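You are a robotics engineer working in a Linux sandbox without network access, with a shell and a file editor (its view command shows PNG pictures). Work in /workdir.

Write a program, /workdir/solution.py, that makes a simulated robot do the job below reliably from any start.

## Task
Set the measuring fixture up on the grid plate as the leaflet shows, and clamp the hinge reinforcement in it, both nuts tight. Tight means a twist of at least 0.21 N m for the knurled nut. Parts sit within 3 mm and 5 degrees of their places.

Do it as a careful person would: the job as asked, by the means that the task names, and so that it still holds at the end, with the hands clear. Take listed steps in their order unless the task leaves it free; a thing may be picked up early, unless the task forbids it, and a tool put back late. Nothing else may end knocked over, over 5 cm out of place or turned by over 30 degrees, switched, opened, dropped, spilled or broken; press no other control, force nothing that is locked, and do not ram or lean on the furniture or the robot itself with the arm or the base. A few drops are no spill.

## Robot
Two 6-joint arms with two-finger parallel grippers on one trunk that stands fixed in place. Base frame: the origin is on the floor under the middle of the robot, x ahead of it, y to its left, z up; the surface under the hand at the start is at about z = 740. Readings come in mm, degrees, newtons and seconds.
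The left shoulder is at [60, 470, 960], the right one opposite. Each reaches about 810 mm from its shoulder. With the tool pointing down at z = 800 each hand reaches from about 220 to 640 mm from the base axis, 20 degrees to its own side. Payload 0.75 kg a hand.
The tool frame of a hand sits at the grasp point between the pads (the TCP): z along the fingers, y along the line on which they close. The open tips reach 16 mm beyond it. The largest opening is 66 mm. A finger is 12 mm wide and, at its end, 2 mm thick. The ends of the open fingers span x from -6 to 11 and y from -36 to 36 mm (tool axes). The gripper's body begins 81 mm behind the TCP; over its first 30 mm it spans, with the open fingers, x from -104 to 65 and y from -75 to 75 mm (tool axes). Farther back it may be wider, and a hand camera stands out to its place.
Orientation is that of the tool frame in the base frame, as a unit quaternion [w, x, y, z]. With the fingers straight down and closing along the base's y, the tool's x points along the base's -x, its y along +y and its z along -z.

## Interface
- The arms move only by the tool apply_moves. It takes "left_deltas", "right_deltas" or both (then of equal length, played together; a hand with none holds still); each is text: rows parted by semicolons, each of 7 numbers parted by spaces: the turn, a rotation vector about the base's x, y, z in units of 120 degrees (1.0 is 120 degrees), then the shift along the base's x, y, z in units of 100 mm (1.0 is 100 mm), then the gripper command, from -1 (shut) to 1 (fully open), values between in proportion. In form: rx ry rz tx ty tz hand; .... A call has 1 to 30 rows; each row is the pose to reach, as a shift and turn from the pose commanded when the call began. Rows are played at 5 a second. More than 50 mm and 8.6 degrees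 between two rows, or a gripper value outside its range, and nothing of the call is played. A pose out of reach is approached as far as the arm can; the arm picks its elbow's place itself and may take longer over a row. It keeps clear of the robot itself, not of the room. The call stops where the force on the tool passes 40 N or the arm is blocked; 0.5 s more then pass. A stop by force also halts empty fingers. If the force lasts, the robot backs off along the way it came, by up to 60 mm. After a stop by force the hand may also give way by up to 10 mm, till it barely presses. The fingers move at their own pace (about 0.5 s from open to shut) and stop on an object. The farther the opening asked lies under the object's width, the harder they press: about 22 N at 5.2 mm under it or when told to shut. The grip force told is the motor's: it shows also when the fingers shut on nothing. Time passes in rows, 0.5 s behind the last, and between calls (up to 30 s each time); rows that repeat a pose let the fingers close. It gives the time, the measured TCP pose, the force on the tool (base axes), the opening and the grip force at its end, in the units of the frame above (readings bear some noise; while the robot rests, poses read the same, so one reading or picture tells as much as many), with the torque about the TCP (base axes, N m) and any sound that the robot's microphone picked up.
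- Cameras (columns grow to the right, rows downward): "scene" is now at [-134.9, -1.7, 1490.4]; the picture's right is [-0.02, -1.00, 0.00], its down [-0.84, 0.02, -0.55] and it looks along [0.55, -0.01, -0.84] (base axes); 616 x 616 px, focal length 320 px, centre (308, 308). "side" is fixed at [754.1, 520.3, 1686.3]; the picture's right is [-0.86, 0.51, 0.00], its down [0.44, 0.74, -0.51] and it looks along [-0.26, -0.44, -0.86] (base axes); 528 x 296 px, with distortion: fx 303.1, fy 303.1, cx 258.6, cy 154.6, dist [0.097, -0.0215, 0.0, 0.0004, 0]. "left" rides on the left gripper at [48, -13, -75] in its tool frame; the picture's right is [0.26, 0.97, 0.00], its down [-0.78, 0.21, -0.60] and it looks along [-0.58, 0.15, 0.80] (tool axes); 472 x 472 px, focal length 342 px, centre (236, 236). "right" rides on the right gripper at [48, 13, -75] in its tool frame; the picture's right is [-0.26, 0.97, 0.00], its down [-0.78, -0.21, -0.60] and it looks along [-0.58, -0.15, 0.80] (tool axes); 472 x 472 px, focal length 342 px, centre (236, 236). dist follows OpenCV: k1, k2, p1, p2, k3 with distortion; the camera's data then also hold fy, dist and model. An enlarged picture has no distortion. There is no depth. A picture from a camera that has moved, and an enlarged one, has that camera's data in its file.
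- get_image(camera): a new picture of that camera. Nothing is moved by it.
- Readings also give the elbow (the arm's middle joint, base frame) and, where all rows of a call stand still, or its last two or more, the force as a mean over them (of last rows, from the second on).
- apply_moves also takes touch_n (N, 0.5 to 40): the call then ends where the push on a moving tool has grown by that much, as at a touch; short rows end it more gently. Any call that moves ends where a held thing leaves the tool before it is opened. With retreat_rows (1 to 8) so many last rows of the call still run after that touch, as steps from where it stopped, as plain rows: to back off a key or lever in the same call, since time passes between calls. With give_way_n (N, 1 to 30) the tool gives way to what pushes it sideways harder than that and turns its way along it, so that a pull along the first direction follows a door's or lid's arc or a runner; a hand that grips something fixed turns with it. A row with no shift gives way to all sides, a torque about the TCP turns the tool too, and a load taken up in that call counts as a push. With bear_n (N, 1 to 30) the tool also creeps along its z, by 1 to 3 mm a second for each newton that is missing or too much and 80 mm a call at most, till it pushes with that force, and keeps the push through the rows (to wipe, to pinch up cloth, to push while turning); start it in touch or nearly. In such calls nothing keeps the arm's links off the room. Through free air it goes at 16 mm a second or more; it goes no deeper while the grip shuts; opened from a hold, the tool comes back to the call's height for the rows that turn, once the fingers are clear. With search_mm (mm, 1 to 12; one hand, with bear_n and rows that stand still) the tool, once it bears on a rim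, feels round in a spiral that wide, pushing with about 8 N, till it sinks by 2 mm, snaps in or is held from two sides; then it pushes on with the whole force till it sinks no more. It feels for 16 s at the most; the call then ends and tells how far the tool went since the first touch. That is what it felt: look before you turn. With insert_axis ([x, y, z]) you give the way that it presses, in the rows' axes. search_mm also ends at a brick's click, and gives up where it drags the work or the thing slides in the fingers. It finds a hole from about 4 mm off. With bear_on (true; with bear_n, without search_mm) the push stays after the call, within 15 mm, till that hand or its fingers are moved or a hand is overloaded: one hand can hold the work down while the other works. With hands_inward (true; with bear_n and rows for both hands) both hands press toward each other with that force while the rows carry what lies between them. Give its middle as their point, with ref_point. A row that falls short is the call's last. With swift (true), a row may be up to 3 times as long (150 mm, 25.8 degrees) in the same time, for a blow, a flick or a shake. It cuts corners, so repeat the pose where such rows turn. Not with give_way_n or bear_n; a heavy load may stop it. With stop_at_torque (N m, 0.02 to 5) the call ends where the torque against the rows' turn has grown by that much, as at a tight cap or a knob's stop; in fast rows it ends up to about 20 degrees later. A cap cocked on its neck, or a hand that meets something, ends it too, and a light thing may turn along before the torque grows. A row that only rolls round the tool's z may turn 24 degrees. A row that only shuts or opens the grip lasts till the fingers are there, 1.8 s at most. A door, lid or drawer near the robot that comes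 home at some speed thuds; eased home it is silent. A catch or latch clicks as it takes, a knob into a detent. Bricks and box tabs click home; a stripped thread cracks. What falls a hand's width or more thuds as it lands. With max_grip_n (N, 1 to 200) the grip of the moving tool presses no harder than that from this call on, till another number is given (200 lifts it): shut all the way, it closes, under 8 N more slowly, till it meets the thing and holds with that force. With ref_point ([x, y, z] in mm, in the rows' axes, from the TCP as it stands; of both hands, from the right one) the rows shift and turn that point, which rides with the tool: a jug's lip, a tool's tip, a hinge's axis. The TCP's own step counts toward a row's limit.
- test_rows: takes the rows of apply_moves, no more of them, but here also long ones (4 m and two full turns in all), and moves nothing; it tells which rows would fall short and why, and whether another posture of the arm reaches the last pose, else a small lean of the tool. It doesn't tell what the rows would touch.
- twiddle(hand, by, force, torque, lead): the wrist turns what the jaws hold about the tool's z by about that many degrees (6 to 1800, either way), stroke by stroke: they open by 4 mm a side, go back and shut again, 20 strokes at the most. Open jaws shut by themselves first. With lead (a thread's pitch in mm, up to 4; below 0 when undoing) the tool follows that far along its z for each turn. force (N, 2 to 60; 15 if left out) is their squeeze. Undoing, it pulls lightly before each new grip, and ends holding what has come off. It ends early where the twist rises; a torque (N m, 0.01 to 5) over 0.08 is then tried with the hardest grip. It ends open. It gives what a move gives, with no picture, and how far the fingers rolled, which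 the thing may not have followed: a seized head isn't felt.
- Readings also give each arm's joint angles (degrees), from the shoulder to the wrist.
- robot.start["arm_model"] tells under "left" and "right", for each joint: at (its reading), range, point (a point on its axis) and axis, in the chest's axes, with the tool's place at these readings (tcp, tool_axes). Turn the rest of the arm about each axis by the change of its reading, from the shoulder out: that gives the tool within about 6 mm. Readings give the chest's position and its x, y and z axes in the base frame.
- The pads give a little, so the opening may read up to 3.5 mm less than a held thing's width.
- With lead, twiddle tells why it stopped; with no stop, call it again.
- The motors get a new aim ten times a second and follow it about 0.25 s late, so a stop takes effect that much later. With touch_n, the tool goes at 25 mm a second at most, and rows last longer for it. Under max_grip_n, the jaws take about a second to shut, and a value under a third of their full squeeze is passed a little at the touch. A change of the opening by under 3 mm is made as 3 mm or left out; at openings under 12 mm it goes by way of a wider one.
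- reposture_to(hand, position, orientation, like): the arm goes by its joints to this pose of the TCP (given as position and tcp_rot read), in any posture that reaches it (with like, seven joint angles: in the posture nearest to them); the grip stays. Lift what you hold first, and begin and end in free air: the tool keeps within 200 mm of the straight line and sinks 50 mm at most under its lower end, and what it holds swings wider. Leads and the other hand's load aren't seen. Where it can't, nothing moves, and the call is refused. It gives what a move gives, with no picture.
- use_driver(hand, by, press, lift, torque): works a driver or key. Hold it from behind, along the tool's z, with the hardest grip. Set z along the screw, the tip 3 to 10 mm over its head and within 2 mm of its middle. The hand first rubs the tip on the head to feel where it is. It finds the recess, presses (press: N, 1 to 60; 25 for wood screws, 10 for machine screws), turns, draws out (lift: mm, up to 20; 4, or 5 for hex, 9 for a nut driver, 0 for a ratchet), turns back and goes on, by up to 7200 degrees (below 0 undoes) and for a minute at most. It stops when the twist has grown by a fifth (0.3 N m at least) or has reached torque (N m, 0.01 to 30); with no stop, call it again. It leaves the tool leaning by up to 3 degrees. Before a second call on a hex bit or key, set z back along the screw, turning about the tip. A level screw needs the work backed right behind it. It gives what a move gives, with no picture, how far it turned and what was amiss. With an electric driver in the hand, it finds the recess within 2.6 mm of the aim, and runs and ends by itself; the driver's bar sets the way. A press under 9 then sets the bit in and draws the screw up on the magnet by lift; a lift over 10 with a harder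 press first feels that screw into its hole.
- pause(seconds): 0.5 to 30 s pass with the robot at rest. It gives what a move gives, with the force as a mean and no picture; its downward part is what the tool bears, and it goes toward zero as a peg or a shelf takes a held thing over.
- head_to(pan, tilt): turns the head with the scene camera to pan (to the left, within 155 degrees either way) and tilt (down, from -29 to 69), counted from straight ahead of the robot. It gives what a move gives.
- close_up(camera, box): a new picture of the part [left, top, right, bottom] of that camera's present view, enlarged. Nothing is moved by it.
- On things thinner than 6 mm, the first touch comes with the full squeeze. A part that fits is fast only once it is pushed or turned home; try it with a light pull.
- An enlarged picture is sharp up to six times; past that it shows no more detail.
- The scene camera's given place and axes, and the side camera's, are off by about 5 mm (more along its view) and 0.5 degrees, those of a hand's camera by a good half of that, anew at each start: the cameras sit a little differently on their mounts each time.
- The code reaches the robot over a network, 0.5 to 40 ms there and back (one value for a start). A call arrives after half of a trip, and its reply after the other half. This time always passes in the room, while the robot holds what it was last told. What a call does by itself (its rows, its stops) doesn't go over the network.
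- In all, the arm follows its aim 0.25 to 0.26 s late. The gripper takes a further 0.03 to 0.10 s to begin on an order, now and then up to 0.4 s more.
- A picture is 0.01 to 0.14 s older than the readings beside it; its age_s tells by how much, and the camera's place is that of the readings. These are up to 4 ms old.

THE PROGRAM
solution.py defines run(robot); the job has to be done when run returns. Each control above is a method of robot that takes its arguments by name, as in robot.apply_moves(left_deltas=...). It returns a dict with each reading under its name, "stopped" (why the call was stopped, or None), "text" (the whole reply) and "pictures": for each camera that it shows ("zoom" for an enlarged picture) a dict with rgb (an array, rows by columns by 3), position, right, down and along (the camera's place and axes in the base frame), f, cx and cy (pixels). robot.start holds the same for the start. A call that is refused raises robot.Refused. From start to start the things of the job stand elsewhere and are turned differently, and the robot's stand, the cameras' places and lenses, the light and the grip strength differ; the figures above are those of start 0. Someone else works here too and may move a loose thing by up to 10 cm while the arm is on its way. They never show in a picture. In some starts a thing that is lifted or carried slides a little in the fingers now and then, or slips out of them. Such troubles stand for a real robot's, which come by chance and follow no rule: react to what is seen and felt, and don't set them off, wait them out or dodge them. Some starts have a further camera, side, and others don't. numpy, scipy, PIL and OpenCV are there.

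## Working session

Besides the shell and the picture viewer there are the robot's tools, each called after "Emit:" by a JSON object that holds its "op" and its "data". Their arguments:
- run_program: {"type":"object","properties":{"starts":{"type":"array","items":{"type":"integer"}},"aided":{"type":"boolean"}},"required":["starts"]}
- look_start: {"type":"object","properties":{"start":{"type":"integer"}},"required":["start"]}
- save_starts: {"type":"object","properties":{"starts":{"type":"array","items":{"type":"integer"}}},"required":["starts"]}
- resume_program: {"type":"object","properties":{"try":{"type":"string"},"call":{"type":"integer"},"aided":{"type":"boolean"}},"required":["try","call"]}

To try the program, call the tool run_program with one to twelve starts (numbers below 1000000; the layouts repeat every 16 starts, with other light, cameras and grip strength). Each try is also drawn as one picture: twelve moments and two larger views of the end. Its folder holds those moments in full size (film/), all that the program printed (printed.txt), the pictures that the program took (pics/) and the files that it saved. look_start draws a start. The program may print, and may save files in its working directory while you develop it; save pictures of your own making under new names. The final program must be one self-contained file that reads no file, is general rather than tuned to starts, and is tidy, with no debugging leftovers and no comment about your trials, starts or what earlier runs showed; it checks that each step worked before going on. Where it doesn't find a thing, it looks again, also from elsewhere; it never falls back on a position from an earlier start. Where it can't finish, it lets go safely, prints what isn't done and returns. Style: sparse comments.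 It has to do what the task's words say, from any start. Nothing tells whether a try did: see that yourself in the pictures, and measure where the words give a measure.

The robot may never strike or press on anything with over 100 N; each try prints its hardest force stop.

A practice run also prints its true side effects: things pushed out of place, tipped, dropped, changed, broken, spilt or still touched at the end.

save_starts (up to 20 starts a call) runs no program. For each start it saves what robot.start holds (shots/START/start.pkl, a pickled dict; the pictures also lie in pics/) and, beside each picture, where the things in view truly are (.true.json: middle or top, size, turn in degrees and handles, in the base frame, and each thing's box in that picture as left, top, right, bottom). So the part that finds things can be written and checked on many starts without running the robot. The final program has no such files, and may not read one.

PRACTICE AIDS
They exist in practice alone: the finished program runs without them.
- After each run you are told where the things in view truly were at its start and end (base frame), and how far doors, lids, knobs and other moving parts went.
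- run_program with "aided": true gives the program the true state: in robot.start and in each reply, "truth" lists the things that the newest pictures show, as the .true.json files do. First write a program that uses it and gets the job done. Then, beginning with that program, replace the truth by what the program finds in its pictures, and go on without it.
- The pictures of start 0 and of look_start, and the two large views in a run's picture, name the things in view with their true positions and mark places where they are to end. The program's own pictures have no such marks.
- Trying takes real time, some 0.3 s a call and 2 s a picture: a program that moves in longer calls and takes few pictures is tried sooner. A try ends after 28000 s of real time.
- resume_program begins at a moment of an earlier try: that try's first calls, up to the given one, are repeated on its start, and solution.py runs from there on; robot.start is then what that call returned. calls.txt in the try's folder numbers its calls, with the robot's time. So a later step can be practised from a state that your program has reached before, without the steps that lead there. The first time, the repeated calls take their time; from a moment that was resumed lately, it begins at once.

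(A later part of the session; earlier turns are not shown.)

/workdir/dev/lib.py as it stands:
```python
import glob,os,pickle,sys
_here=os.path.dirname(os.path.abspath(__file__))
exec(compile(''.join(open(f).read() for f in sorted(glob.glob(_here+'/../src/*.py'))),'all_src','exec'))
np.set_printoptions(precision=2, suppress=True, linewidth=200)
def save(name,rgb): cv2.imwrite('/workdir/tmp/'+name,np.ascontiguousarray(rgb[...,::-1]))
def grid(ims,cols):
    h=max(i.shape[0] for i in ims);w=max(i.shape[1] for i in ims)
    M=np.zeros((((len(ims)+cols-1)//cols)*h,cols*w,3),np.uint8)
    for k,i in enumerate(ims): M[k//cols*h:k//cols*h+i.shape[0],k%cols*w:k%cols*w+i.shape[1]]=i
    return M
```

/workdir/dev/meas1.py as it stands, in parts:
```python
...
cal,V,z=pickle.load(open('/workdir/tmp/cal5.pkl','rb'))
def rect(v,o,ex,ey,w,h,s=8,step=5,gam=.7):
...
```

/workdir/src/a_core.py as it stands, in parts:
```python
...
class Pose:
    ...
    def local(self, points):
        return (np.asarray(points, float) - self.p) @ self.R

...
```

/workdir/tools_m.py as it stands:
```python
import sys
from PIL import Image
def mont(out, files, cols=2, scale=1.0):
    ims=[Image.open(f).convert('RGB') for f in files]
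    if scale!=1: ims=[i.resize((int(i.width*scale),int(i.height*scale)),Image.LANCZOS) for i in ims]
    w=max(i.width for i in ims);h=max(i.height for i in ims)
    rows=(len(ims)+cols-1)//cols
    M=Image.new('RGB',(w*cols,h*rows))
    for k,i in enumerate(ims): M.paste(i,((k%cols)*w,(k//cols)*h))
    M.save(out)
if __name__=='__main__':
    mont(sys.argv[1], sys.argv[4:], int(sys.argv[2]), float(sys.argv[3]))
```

View /workdir/tmp/a.png

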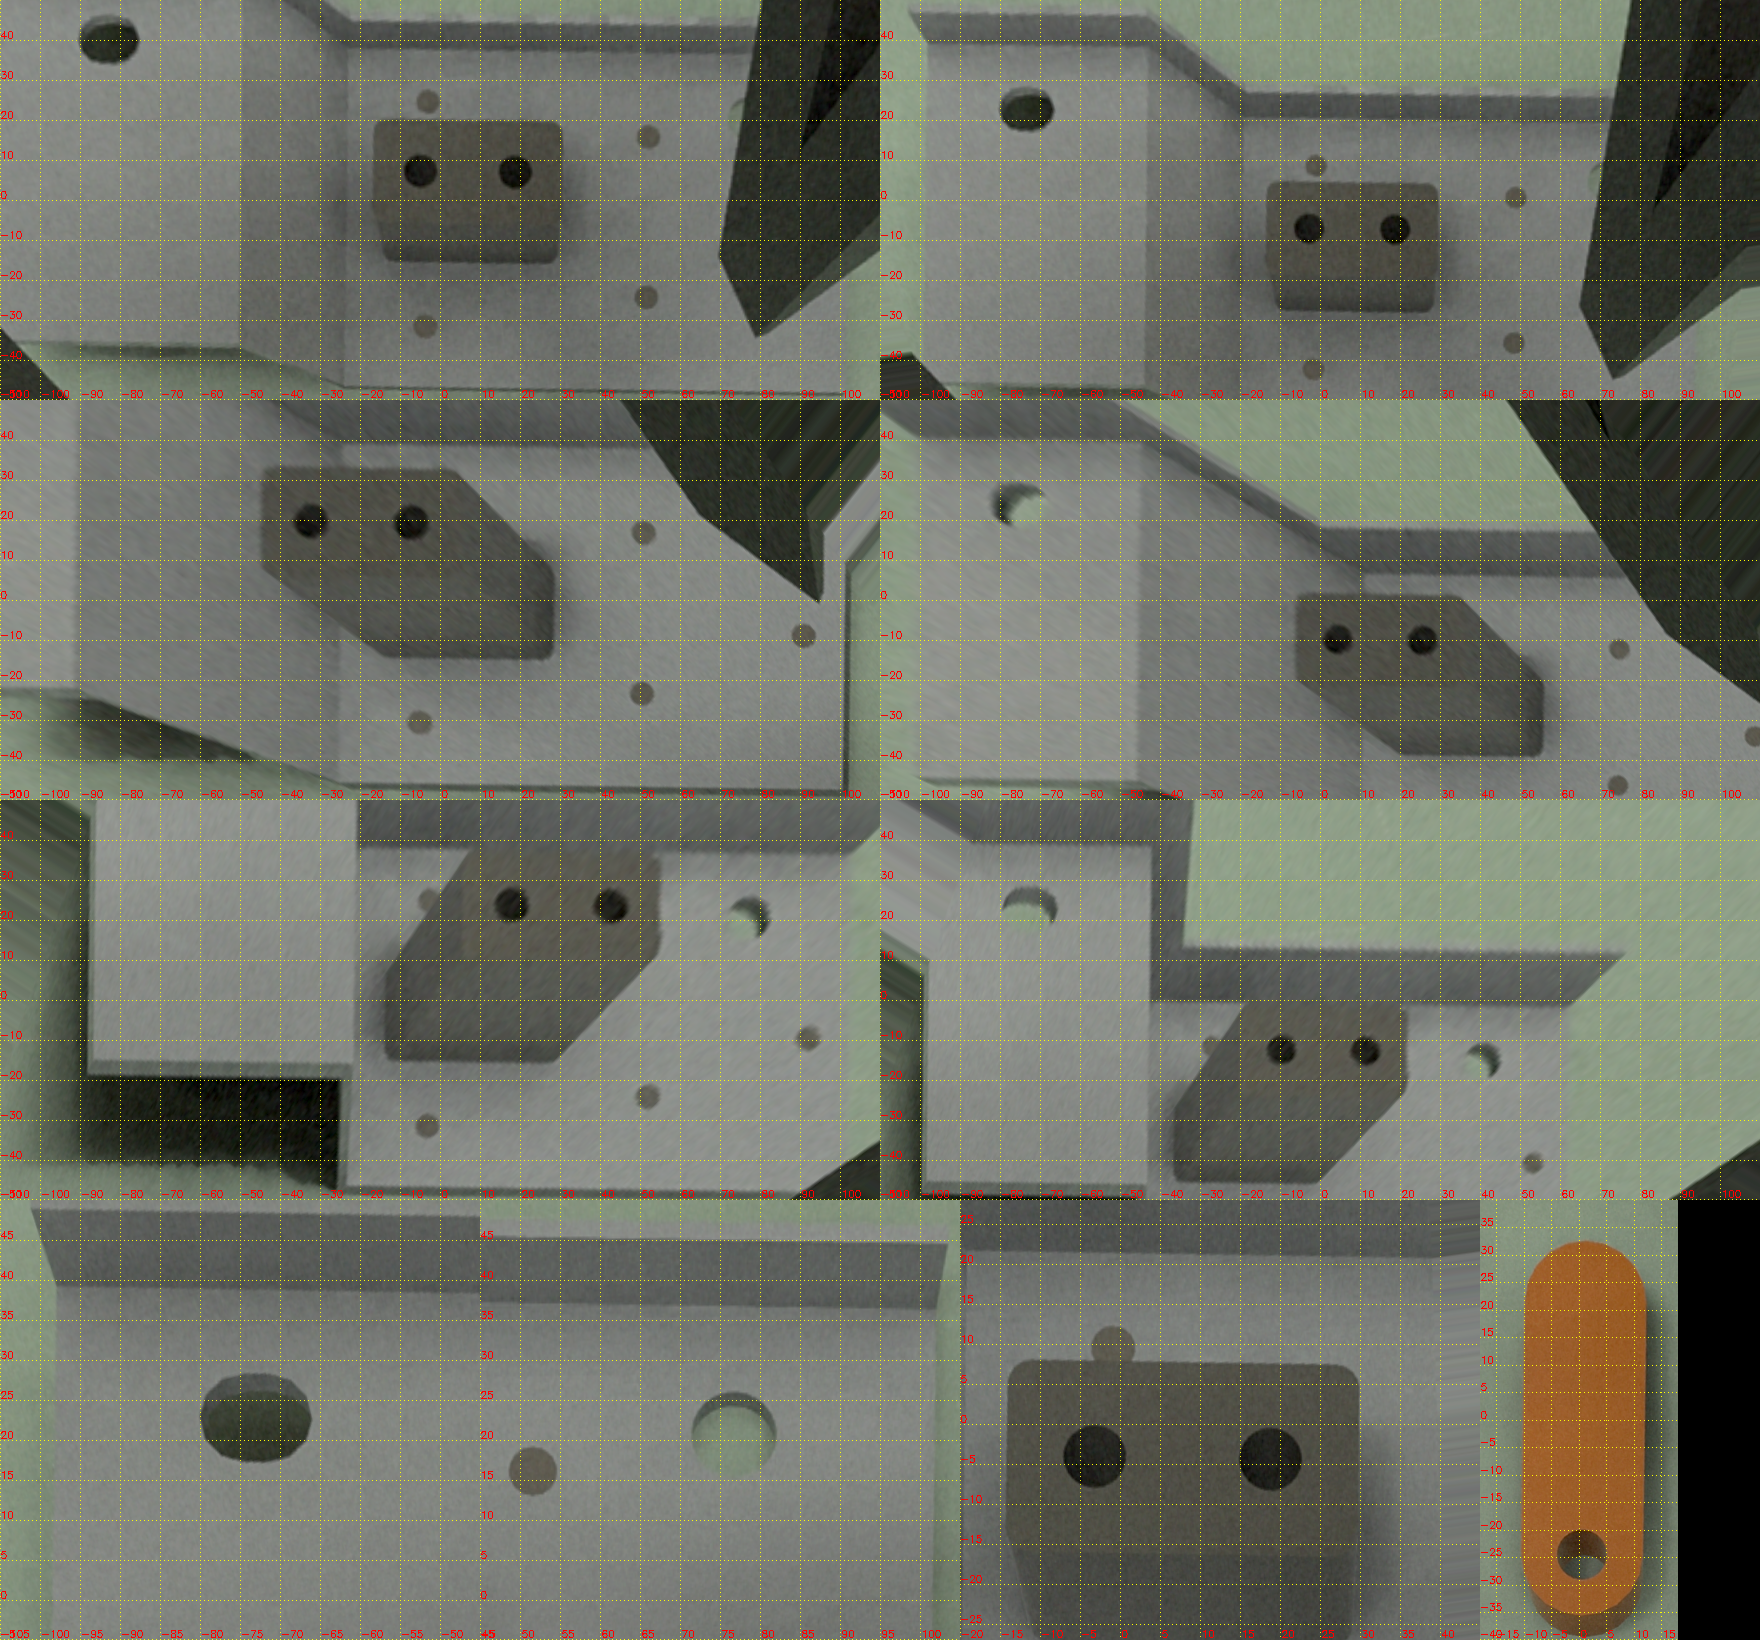

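```bash
cd /workdir/dev; cat > meas3.py <<'EOF'
from meas1 import *
ims=[]
for k,ax in ((19,0),(25,0),(27,0),(21,1),(23,1),(29,1)):
    v=V[k]; T=v.tools['left']; print(k,T.local(v.pose.p))
    ims.append(rect(v,T.p,T.R[:,ax],-T.R[:,2],(-115,85) if ax==0 else (-100,100),(-25,170),3,10,.45))
save('a.png',grid(ims,3))
EOF
python3 meas3.py; cd ..;  python3 tools_m.py tmp/b.png 2 1 $(ls runs/005_start0/pics/*left.png | tail -2)
```

```text
19 [-111.8  -552.96 -118.4 ]
25 [ 36.31 571.74  52.15]
27 [  54.01 -563.8  -106.54]
21 [-554.58  124.    -93.64]
23 [-554.47  125.16  -93.06]
29 [-563.63  -46.13 -117.24]
```

View /workdir/tmp/a.png

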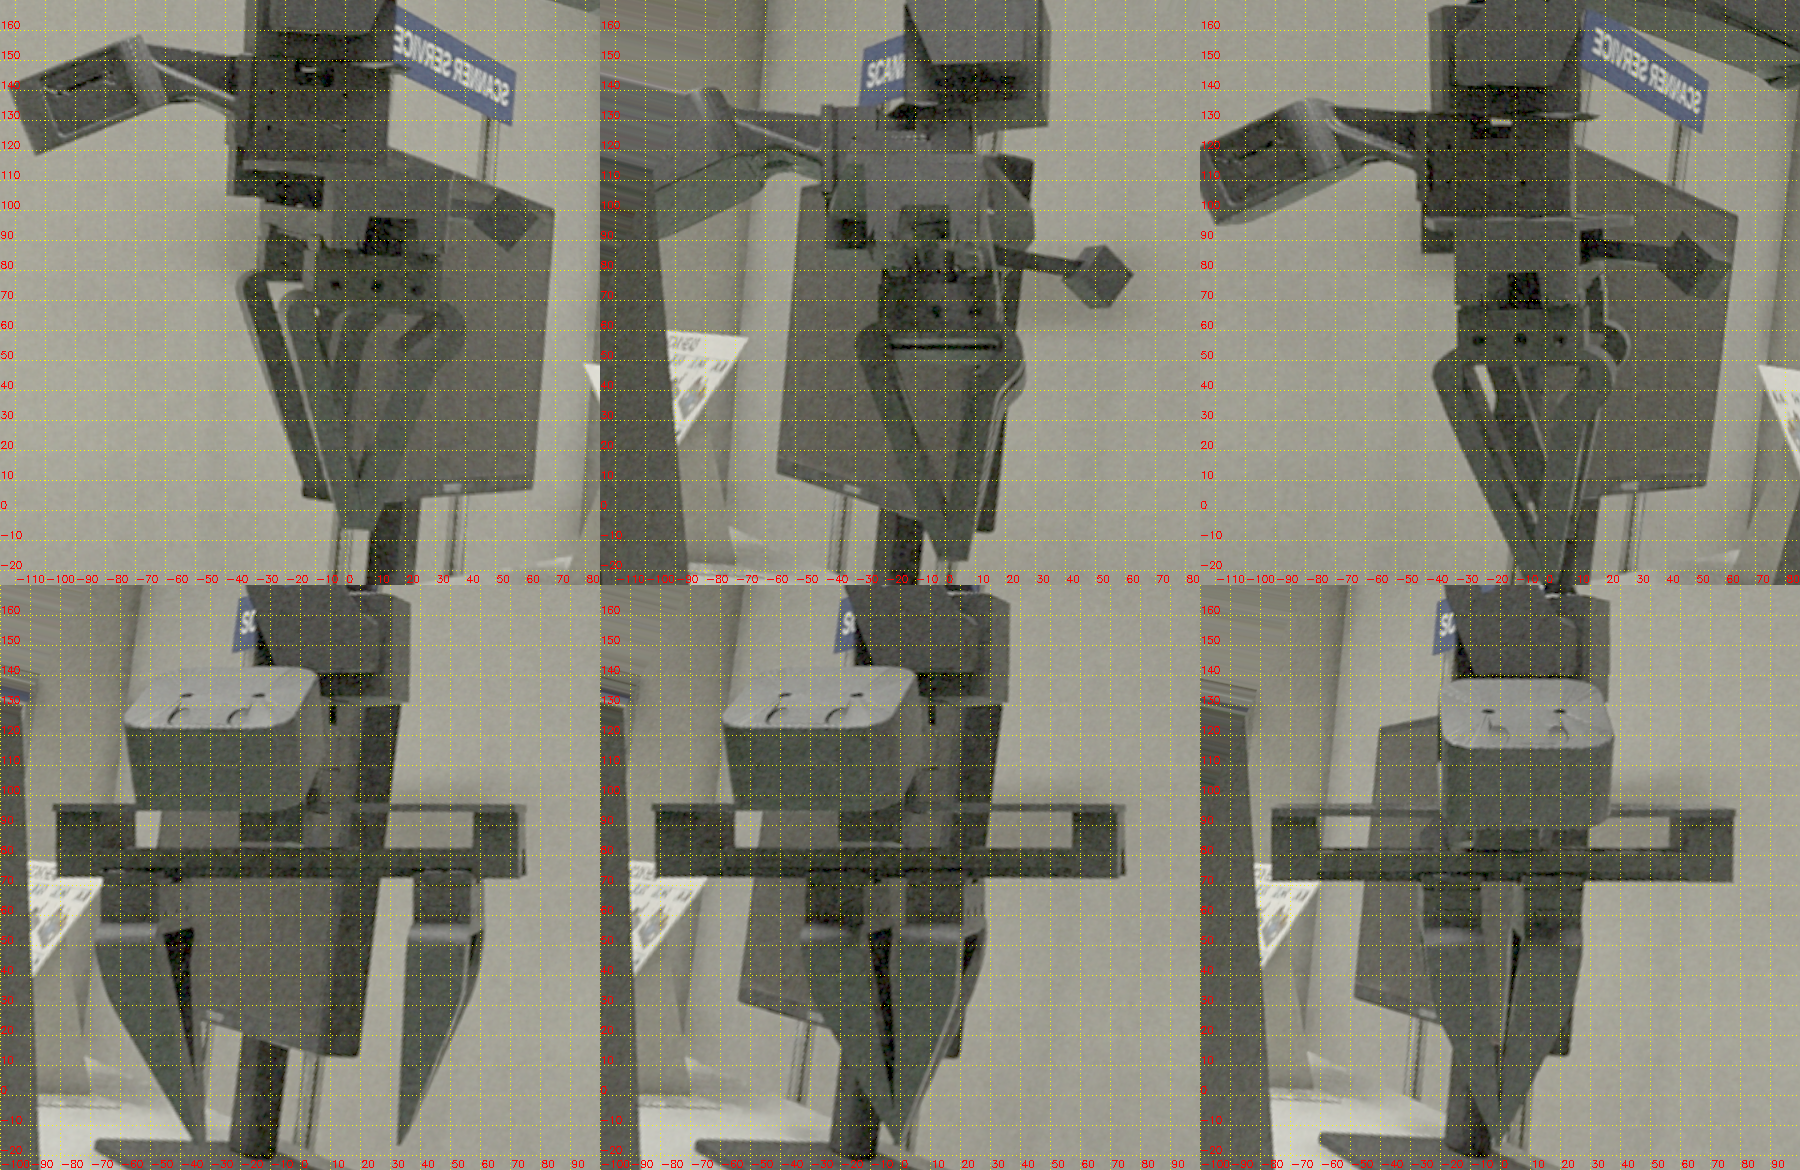

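```bash
cd /workdir; ls; ls src dev runs; cat src/a_core.py
```

```text
dev
pics
runs
shots
solution.py
src
start0
tmp
tools_m.py
dev:
an1.py
an2.py
an3.py
an4.py
an5.py
base0.py
cal5.py
kin0.py
lib.py
meas1.py
meas2.py
meas3.py
sheet.py

runs:
002_start0
003_start0
003_start1
004_start0
004_start3
004_start7
004_start9
005_start0

src:
a_core.py
b_plate.py
"""Sets up the measuring fixture on the grid plate and clamps the hinge reinforcement in it."""
import itertools
from dataclasses import dataclass

import cv2
import numpy as np
from scipy.optimize import least_squares
from scipy.spatial.transform import Rotation

cv2.setNumThreads(1)

# ---------------------------------------------------------------- geometry (mm, degrees)

UP = np.array([0.0, 0.0, 1.0])
DOWN = np.diag([-1.0, 1.0, -1.0])
TABLE = 740.0


def rx(deg):
    c, s = np.cos(np.radians(deg)), np.sin(np.radians(deg))
    return np.array([[1, 0, 0], [0, c, -s], [0, s, c]])


def ry(deg):
    c, s = np.cos(np.radians(deg)), np.sin(np.radians(deg))
    return np.array([[c, 0, s], [0, 1, 0], [-s, 0, c]])


def rz(deg):
    c, s = np.cos(np.radians(deg)), np.sin(np.radians(deg))
    return np.array([[c, -s, 0], [s, c, 0], [0, 0, 1]])


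def turn(vector):
    return cv2.Rodrigues(np.radians(np.asarray(vector, float)))[0]


def turn_of(R):
    return Rotation.from_matrix(R).as_rotvec(degrees=True)


def norm(v):
    return np.linalg.norm(v, axis=-1)


def unit(v):
    return v / np.maximum(norm(v), 1e-9)[..., None]


def wrap(deg):
    return (deg + 180) % 360 - 180


def heading(v):
    return np.degrees(np.arctan2(v[1], v[0]))


def between(a, b):
    """The shortest turn that takes direction a to direction b."""
    axis = np.cross(a, b)
    return turn(unit(axis) * np.degrees(np.arctan2(norm(axis), a @ b)))


def orthonormal(M):
    u, _, v = np.linalg.svd(M)
    return u @ v


class Pose:
    def __init__(self, p=(0, 0, 0), R=None):
        self.p = np.array(p, float)
        self.R = np.eye(3) if R is None else R

    def __mul__(self, other):
        return Pose(self.p + self.R @ other.p, self.R @ other.R)

    def __call__(self, points):
        return np.asarray(points, float) @ self.R.T + self.p

    def inv(self):
        return Pose(-self.R.T @ self.p, self.R.T)

    def local(self, points):
        return (np.asarray(points, float) - self.p) @ self.R

    def shifted(self, by):
        return Pose(self.p + by, self.R)

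    def raised(self, by):
        return Pose(self.p + UP * by, self.R)

    def turned(self, R, about):
        return Pose(about + R @ (self.p - about), R @ self.R)

    def nudged(self, v):
        """Moved by a shift v[:3] and a turn v[3:], both in its own axes."""
        return self * Pose(v[:3], turn(v[3:]))

    @property
    def yaw(self):
        return heading(self.R[:, 0])

    @property
    def lean(self):
        return np.degrees(np.arccos(np.clip(self.R[2, 2], -1, 1)))


# ---------------------------------------------------------------- the arms' kinematics

SIDE = {"left": 1.0, "right": -1.0}
SHOULDER = {h: np.array([60.0, 470.0 * s, 960.0]) for h, s in SIDE.items()}
UPPER_ARM, FOREARM, HAND = np.array([59.55, 0.0, 300.0]), 300.0, 199.74
FLANGE = np.array([[0.0, 0, 1], [0, 1, 0], [-1, 0, 0]])
CAMERA = {h: Pose([48.0, -12.6 * s, -74.6],
                  orthonormal(np.array([[0.2561 * s, -0.776, -0.5764],
                                        [0.9666, 0.206 * s, 0.1524 * s],
                                        [0.0, -0.5962, 0.8028]])))
          for h, s in SIDE.items()}


def chain(hand, q):
    """The tool's pose, and a point on each joint's axis with that axis."""
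    s, base = SIDE[hand], SHOULDER[hand]
    R1 = rz(-s * q[0])
    R2 = R1 @ ry(q[1])
    R3 = R2 @ ry(q[2] - 90)
    R4 = R3 @ rx(-s * q[3])
    R5 = R4 @ ry(q[4])
    elbow = base + R2 @ UPPER_ARM
    wrist = elbow + FOREARM * R3[:, 0]
    tool = Pose(wrist + HAND * R5[:, 0], R5 @ rx(-s * q[5]) @ FLANGE)
    axes = np.array([-s * UP, R1[:, 1], R1[:, 1], -s * R3[:, 0], R4[:, 1], -s * R5[:, 0]])
    return tool, np.array([base, base, elbow, elbow, wrist, wrist]), axes


def fk(hand, q):
    return chain(hand, q)[0]


def ik(hand, pose):
    """Joint angles with the elbow up and the wrist bent down, or None out of reach."""
    s = SIDE[hand]
    w = pose.p - HAND * pose.R[:, 2] - SHOULDER[hand]
    a, offset = norm(UPPER_ARM), np.arctan2(UPPER_ARM[0], UPPER_ARM[2])
    c = (w @ w - a * a - FOREARM ** 2) / (2 * a * FOREARM)
    if abs(c) > 1:
        return None
    bend = np.arccos(c)
    inner = np.arctan2(FOREARM * np.sin(bend), a + FOREARM * c)
    q2, q3 = np.degrees([np.arctan2(np.hypot(w[0], w[1]), w[2]) - inner - offset, bend + offset])
    M = (rz(heading(w)) @ ry(q2 + q3 - 90)).T @ pose.R @ FLANGE.T
    q4, q5, q6 = np.degrees([np.arctan2(M[1, 0], -M[2, 0]), np.arccos(np.clip(M[0, 0], -1, 1)),
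                             np.arctan2(M[0, 1], M[0, 2])])
    return np.array([-s * heading(w), q2, q3, -s * q4, q5, -s * q6])


def jacobian(hand, q):
    """Shift (mm) and turn (degrees) of the tool for one degree of each joint."""
    tool, points, axes = chain(hand, q)
    return np.vstack([np.radians(np.cross(axes, tool.p - points)).T, axes.T])


def gravity_torques(hand, q):
    tool, points, axes = chain(hand, q)
    base, elbow, wrist = points[0], points[2], points[4]
    x, z = tool.R[:, 0], tool.R[:, 2]
    centres = np.array([base + 0.73 * (elbow - base), elbow + 0.35 * (wrist - elbow),
                        elbow + 0.84 * (wrist - elbow), wrist + 47 * z,
                        wrist + 95 * z - 34 * x, wrist + 150 * z])
    masses = np.array([0.79, 0.32, 0.41, 0.115, 0.42, 0.17])
    carried = np.array([1, 2, 3, 4, 5, 5])[None, :] >= np.arange(6)[:, None]
    levers = ((centres[None] - points[:, None]) * (carried * masses)[..., None]).sum(1)
    return (np.cross(levers, -0.00981 * UP) * axes).sum(1)


def read_pose(reply, hand):
    w, x, y, z = reply[hand + "_tcp_rot"]
    return Pose(reply[hand + "_position"], Rotation.from_quat([x, y, z, w]).as_matrix())


def read_joints(reply, hand):
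    """The joint readings, sharpened by the finer reading of the tool's place."""
    q = np.delete(np.array(reply[hand + "_joint angles"], float), 2)
    seen, have = read_pose(reply, hand), fk(hand, q)
    miss = np.r_[seen.p - have.p, turn_of(seen.R @ have.R.T)]
    weights = 1 / np.array([0.1, 0.1, 0.1, 0.05, 0.05, 0.05])
    A = np.vstack([jacobian(hand, q) * weights[:, None], np.eye(6) / 0.05])
    return q + np.linalg.lstsq(A, np.r_[miss * weights, np.zeros(6)], rcond=None)[0]


def tool_axes(azimuth, tilt):
    """Fingers down, then tipped by tilt toward the azimuth; they close level."""
    return rz(azimuth) @ ry(-tilt) @ DOWN


def azimuth_from(hand, point):
    return heading(np.asarray(point) - SHOULDER[hand])


# ---------------------------------------------------------------- pictures

class View:
    """A picture with the pose of its camera (x right, y down, z along)."""

    def __init__(self, picture):
        self.rgb = np.asarray(picture["rgb"])[..., :3]
        self.f = float(picture["f"])
        self.centre = np.array([picture["cx"], picture["cy"]], float) - 0.5
        self.size = np.array(self.rgb.shape[1::-1])
        axes = np.column_stack([picture["right"], picture["down"], picture["along"]])
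        self.pose = Pose(picture["position"], orthonormal(axes))

    def project(self, points, pose=None):
        X = (pose or self.pose).local(points)
        return self.centre + self.f * X[..., :2] / np.maximum(X[..., 2:], 1.0)

    def rays(self, uv):
        xy = (np.asarray(uv, float) - self.centre) / self.f
        return np.concatenate([xy, np.ones_like(xy[..., :1])], -1) @ self.pose.R.T

    def on_level(self, uv, z):
        d = self.rays(uv)
        return self.pose.p + d * ((z - self.pose.p[2]) / np.minimum(d[..., 2], -1e-6))[..., None]

    def inside(self, uv, margin=0):
        return ((uv >= margin) & (uv <= self.size - 1 - margin)).all(-1)


def sample(image, uv):
    flat = np.asarray(uv, np.float32).reshape(-1, uv.shape[-2], 2)
    values = cv2.remap(image, flat, None, cv2.INTER_LINEAR, borderMode=cv2.BORDER_REPLICATE)
    return values.reshape(uv.shape[:-1] + image.shape[2:])
```

```bash
cd /workdir; cat src/b_plate.py; cat dev/lib.py
```

```text
# ---------------------------------------------------------------- the plate as a calibration target

PLATE_TOP = 760.0
# In the plate's frame x points away from the robot; GRID[row, column], from the near left hole.
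GRID = np.array([[[50.0 * i - 75, 125 - 50.0 * j, 0] for j in range(6)] for i in range(4)])
HOLES = GRID.reshape(-1, 3)
RINGS = {"gold": GRID[1:3, 1], "blue": GRID[1:3, 4], "white": GRID[0, [0, 5]]}


def dark_spots(view, largest):
    grey = cv2.GaussianBlur(view.rgb.max(2).astype(np.float32), (0, 0), 0.7)
    ground = cv2.morphologyEx(grey, cv2.MORPH_CLOSE, np.ones((largest, largest), np.uint8))
    _, _, stats, centres = cv2.connectedComponentsWithStats((grey < 0.7 * ground).astype(np.uint8))
    w, h, area = stats[:, 2], stats[:, 3], stats[:, 4]
    keep = (area > 6) & (area > 0.55 * w * h) & (np.maximum(w, h) <= largest)
    return centres[keep]


def measure_holes(view, holes):
    """Centres of the round dark holes that show near these places: (which, pixels)."""
    grey = view.rgb.astype(np.float32).mean(2)
    angles, radii = np.arange(24) * np.pi / 12, np.arange(2.5, 7.6, 0.125)
    spokes = np.column_stack([np.cos(angles), np.sin(angles), 0 * angles])
    basis = spokes + UP
    centres = np.array(holes, float)
    for _ in range(3):
        uv = view.project(centres[:, None, None] + spokes[:, None] * radii[:, None])
        values = sample(grey, uv)
        rise = cv2.GaussianBlur(np.diff(values).reshape(-1, len(radii) - 1), (13, 1), 2)
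        rise = np.maximum(rise, 0).reshape(len(centres), len(angles), -1) ** 3 + 1e-9
        rims = rise @ (radii[1:] - 0.0625) / rise.sum(2)
        fit = rims @ np.linalg.pinv(basis).T
        centres[:, :2] += fit[:, :2]
    good = (view.inside(uv).all((1, 2)) & ((rims - fit @ basis.T).std(1) < 0.25)
            & (abs(fit[:, 2] - 5.1) < 0.7)
            & (values[..., :8].mean((1, 2)) < 0.8 * values[..., -6:].mean((1, 2))))
    return good, view.project(centres)


def resect(view, points, uv, spread=(30, 10)):
    """Sets the view's pose from known points; returns their misses in pixels."""
    start, prior = view.pose, np.repeat(spread, 3)

    def misses(v):
        return np.r_[(view.project(points, start.nudged(v)) - uv).ravel(), 0.1 * v / prior]

    fit = least_squares(misses, np.zeros(6), loss="soft_l1", f_scale=0.3, x_scale=prior, max_nfev=40)
    view.pose = start.nudged(fit.x)
    return norm(fit.fun[:-6].reshape(-1, 2))


def ring_marks(view, plate):
    """How well the printed gold and blue rings show where this plate pose puts them."""
    angles = np.arange(12) * np.pi / 6
    circle = np.column_stack([np.cos(angles), np.sin(angles), 0 * angles])
    image = np.log(view.rgb.astype(np.float32) + 8)
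    warmth, total = image[..., 0] - image[..., 2], 0.0
    for name, sign in (("gold", 1), ("blue", -1)):
        on, off = (view.project(plate(RINGS[name][:, None] + r * circle)) for r in (13.8, 19))
        step = sign * (sample(warmth, on) - sample(warmth, off)) * view.inside(off)
        total += np.clip(np.median(step, axis=1) / 0.3, -1, 1).sum()
    return total


def match_grid(view, near, yaws, reach, largest):
    """The plate pose, within reach of near, that best explains the dark spots of a view."""
    spots = view.on_level(dark_spots(view, largest), PLATE_TOP)
    spots = spots[norm(spots - near) < reach + 160]
    if len(spots) < 6:
        return None, 0
    found = []
    for yaw in yaws:
        grid = HOLES @ rz(yaw).T
        votes = (spots[:, None] - grid).reshape(-1, 3)[:, :2]
        votes = votes[norm(votes - near[:2]) < reach]
        if len(votes):
            support = np.exp(-((votes[:, None] - votes) ** 2).sum(2) / 49).sum(1)
            found += [(support[k], yaw, votes[k]) for k in np.argsort(-support)[:40]]
    best, best_score, tried = None, 0, []
    for support, yaw, xy in sorted(found, key=lambda item: -item[0]):
        if support > best_score - 8 and all(norm(xy - other) > 20 for other in tried):
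            tried.append(xy)
            plate = Pose([*xy, PLATE_TOP], rz(yaw))
            score = support + 2 * ring_marks(view, plate)
            if score > best_score:
                best, best_score = plate, score
    return best, best_score


def sight_plate(view, plate, largest=31, rough=False):
    """Corrects the view's pose by the plate's holes; returns the holes used, or None."""
    before, holes = view.pose, plate(HOLES)
    if rough:
        seen, _ = match_grid(view, plate.p, plate.yaw + np.arange(-12, 13, 2), 70, largest)
        if seen is None:
            return None
        view.pose = plate * seen.inv() * view.pose
    spots = dark_spots(view, largest)
    for gate in (12, 7, 3) if rough else (4,):
        gaps = norm(holes[:, None] - view.on_level(spots, PLATE_TOP)) if len(spots) else np.full((24, 1), 99)
        near = gaps.min(1) < gate
        if near.sum() >= 5:
            resect(view, holes[near], spots[gaps.argmin(1)[near]], (10, 3))
    good, uv = measure_holes(view, holes)
    if good.sum() >= 6:
        good[good] = resect(view, holes[good], uv[good]) < 0.5
    if good.sum() >= 6 and np.linalg.svd(holes[good] - holes[good].mean(0))[1][1] > 35:
        resect(view, holes[good], uv[good])
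        return good
    view.pose = before
    return None


def pose_information(view, points):
    """Square root of the information that these points give on a nudge of the view's pose."""
    at = view.project(points)
    J = np.array([(view.project(points, view.pose.nudged(0.01 * e)) - at).ravel() for e in np.eye(6)]).T / 0.01
    covariance = np.linalg.inv(J.T @ J / 0.08 ** 2) + np.diag([0.25] * 3 + [0.05] * 3) ** 2
    return np.linalg.cholesky(np.linalg.inv(covariance)).T


class Calibration:
    """Joint zero errors, flex and camera mounts of both arms, fitted with the plate's place."""

    PRIOR = np.array([1.0, 0.7, 0.7, 2.5, 2.5, 2.5] + [2.0] * 3 + [0.3] * 3 + [0.05, 0.1, 0.4, 0.4])

    def __init__(self, plate):
        self.first_plate = self.plate = plate
        self.values = {h: np.zeros(16) for h in SIDE}
        self.shift = np.zeros(3)
        self.sightings = []

    def true_joints(self, hand, q, values=None, torques=None):
        v = self.values[hand] if values is None else values
        torques = gravity_torques(hand, q) if torques is None else torques
        return q + v[:6] + np.r_[0, v[12:], 0] * torques

    def tool(self, hand, q):
        return fk(hand, self.true_joints(hand, q))

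    def mount(self, hand, values=None):
        return CAMERA[hand].nudged((self.values[hand] if values is None else values)[6:12])

    def joints(self, hand, pose):
        """The readings at which the tool truly stands at this pose."""
        q = ik(hand, pose)
        return None if q is None else q - (self.true_joints(hand, q - self.values[hand][:6])
                                           - (q - self.values[hand][:6]))

    def add(self, hand, q, view, holes):
        self.sightings.append((hand, q, gravity_torques(hand, q), self.plate.inv() * view.pose,
                               pose_information(view, self.plate(HOLES[holes]))))

    def placed_plate(self, shift):
        return Pose(self.first_plate.p + [shift[0], shift[1], 0], rz(shift[2]) @ self.first_plate.R)

    def solve(self, plate_free=True):
        """Gauss-Newton with soft rejection of odd sightings; returns each sighting's miss."""
        def miss(sighting, values, shift):
            hand, q, torques, seen, weight = sighting
            camera = fk(hand, self.true_joints(hand, q, values, torques)) * self.mount(hand, values)
            error = (self.placed_plate(shift) * seen).inv() * camera
            return weight @ np.r_[error.p, np.degrees(cv2.Rodrigues(error.R)[0].ravel())]

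        prior = np.r_[self.PRIOR, self.PRIOR, 15, 15, 1.0]
        free = np.arange(35 if plate_free else 32)
        for _ in range(4):
            x = np.r_[self.values["left"], self.values["right"], self.shift]
            H, g, sizes = np.diag(prior ** -2), x / prior ** 2, []
            for s in self.sightings:
                own = np.r_[np.arange(16) + (0 if s[0] == "left" else 16), 32, 33, 34]
                r = miss(s, x[own][:16], x[32:])
                J = np.array([miss(s, y[:16], y[16:]) - r for y in x[own] + 0.01 * np.eye(19)]).T / 0.01
                sizes.append(norm(r))
                weight = min(1.0, 5 / max(sizes[-1], 1e-6))
                H[np.ix_(own, own)] += weight * J.T @ J
                g[own] += weight * J.T @ r
            step = np.linalg.solve(H[np.ix_(free, free)], g[free])
            x[free] -= step
            self.values, self.shift = {"left": x[:16], "right": x[16:32]}, x[32:]
            if abs(step / prior[free]).max() < 0.02:
                break
        self.plate = self.placed_plate(self.shift)
        return np.array(sizes)
import glob,os,pickle,sys
_here=os.path.dirname(os.path.abspath(__file__))
exec(compile(''.join(open(f).read() for f in sorted(glob.glob(_here+'/../src/*.py'))),'all_src','exec'))
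np.set_printoptions(precision=2, suppress=True, linewidth=200)
def save(name,rgb): cv2.imwrite('/workdir/tmp/'+name,np.ascontiguousarray(rgb[...,::-1]))
def grid(ims,cols):
    h=max(i.shape[0] for i in ims);w=max(i.shape[1] for i in ims)
    M=np.zeros((((len(ims)+cols-1)//cols)*h,cols*w,3),np.uint8)
    for k,i in enumerate(ims): M[k//cols*h:k//cols*h+i.shape[0],k%cols*w:k%cols*w+i.shape[1]]=i
    return M
```

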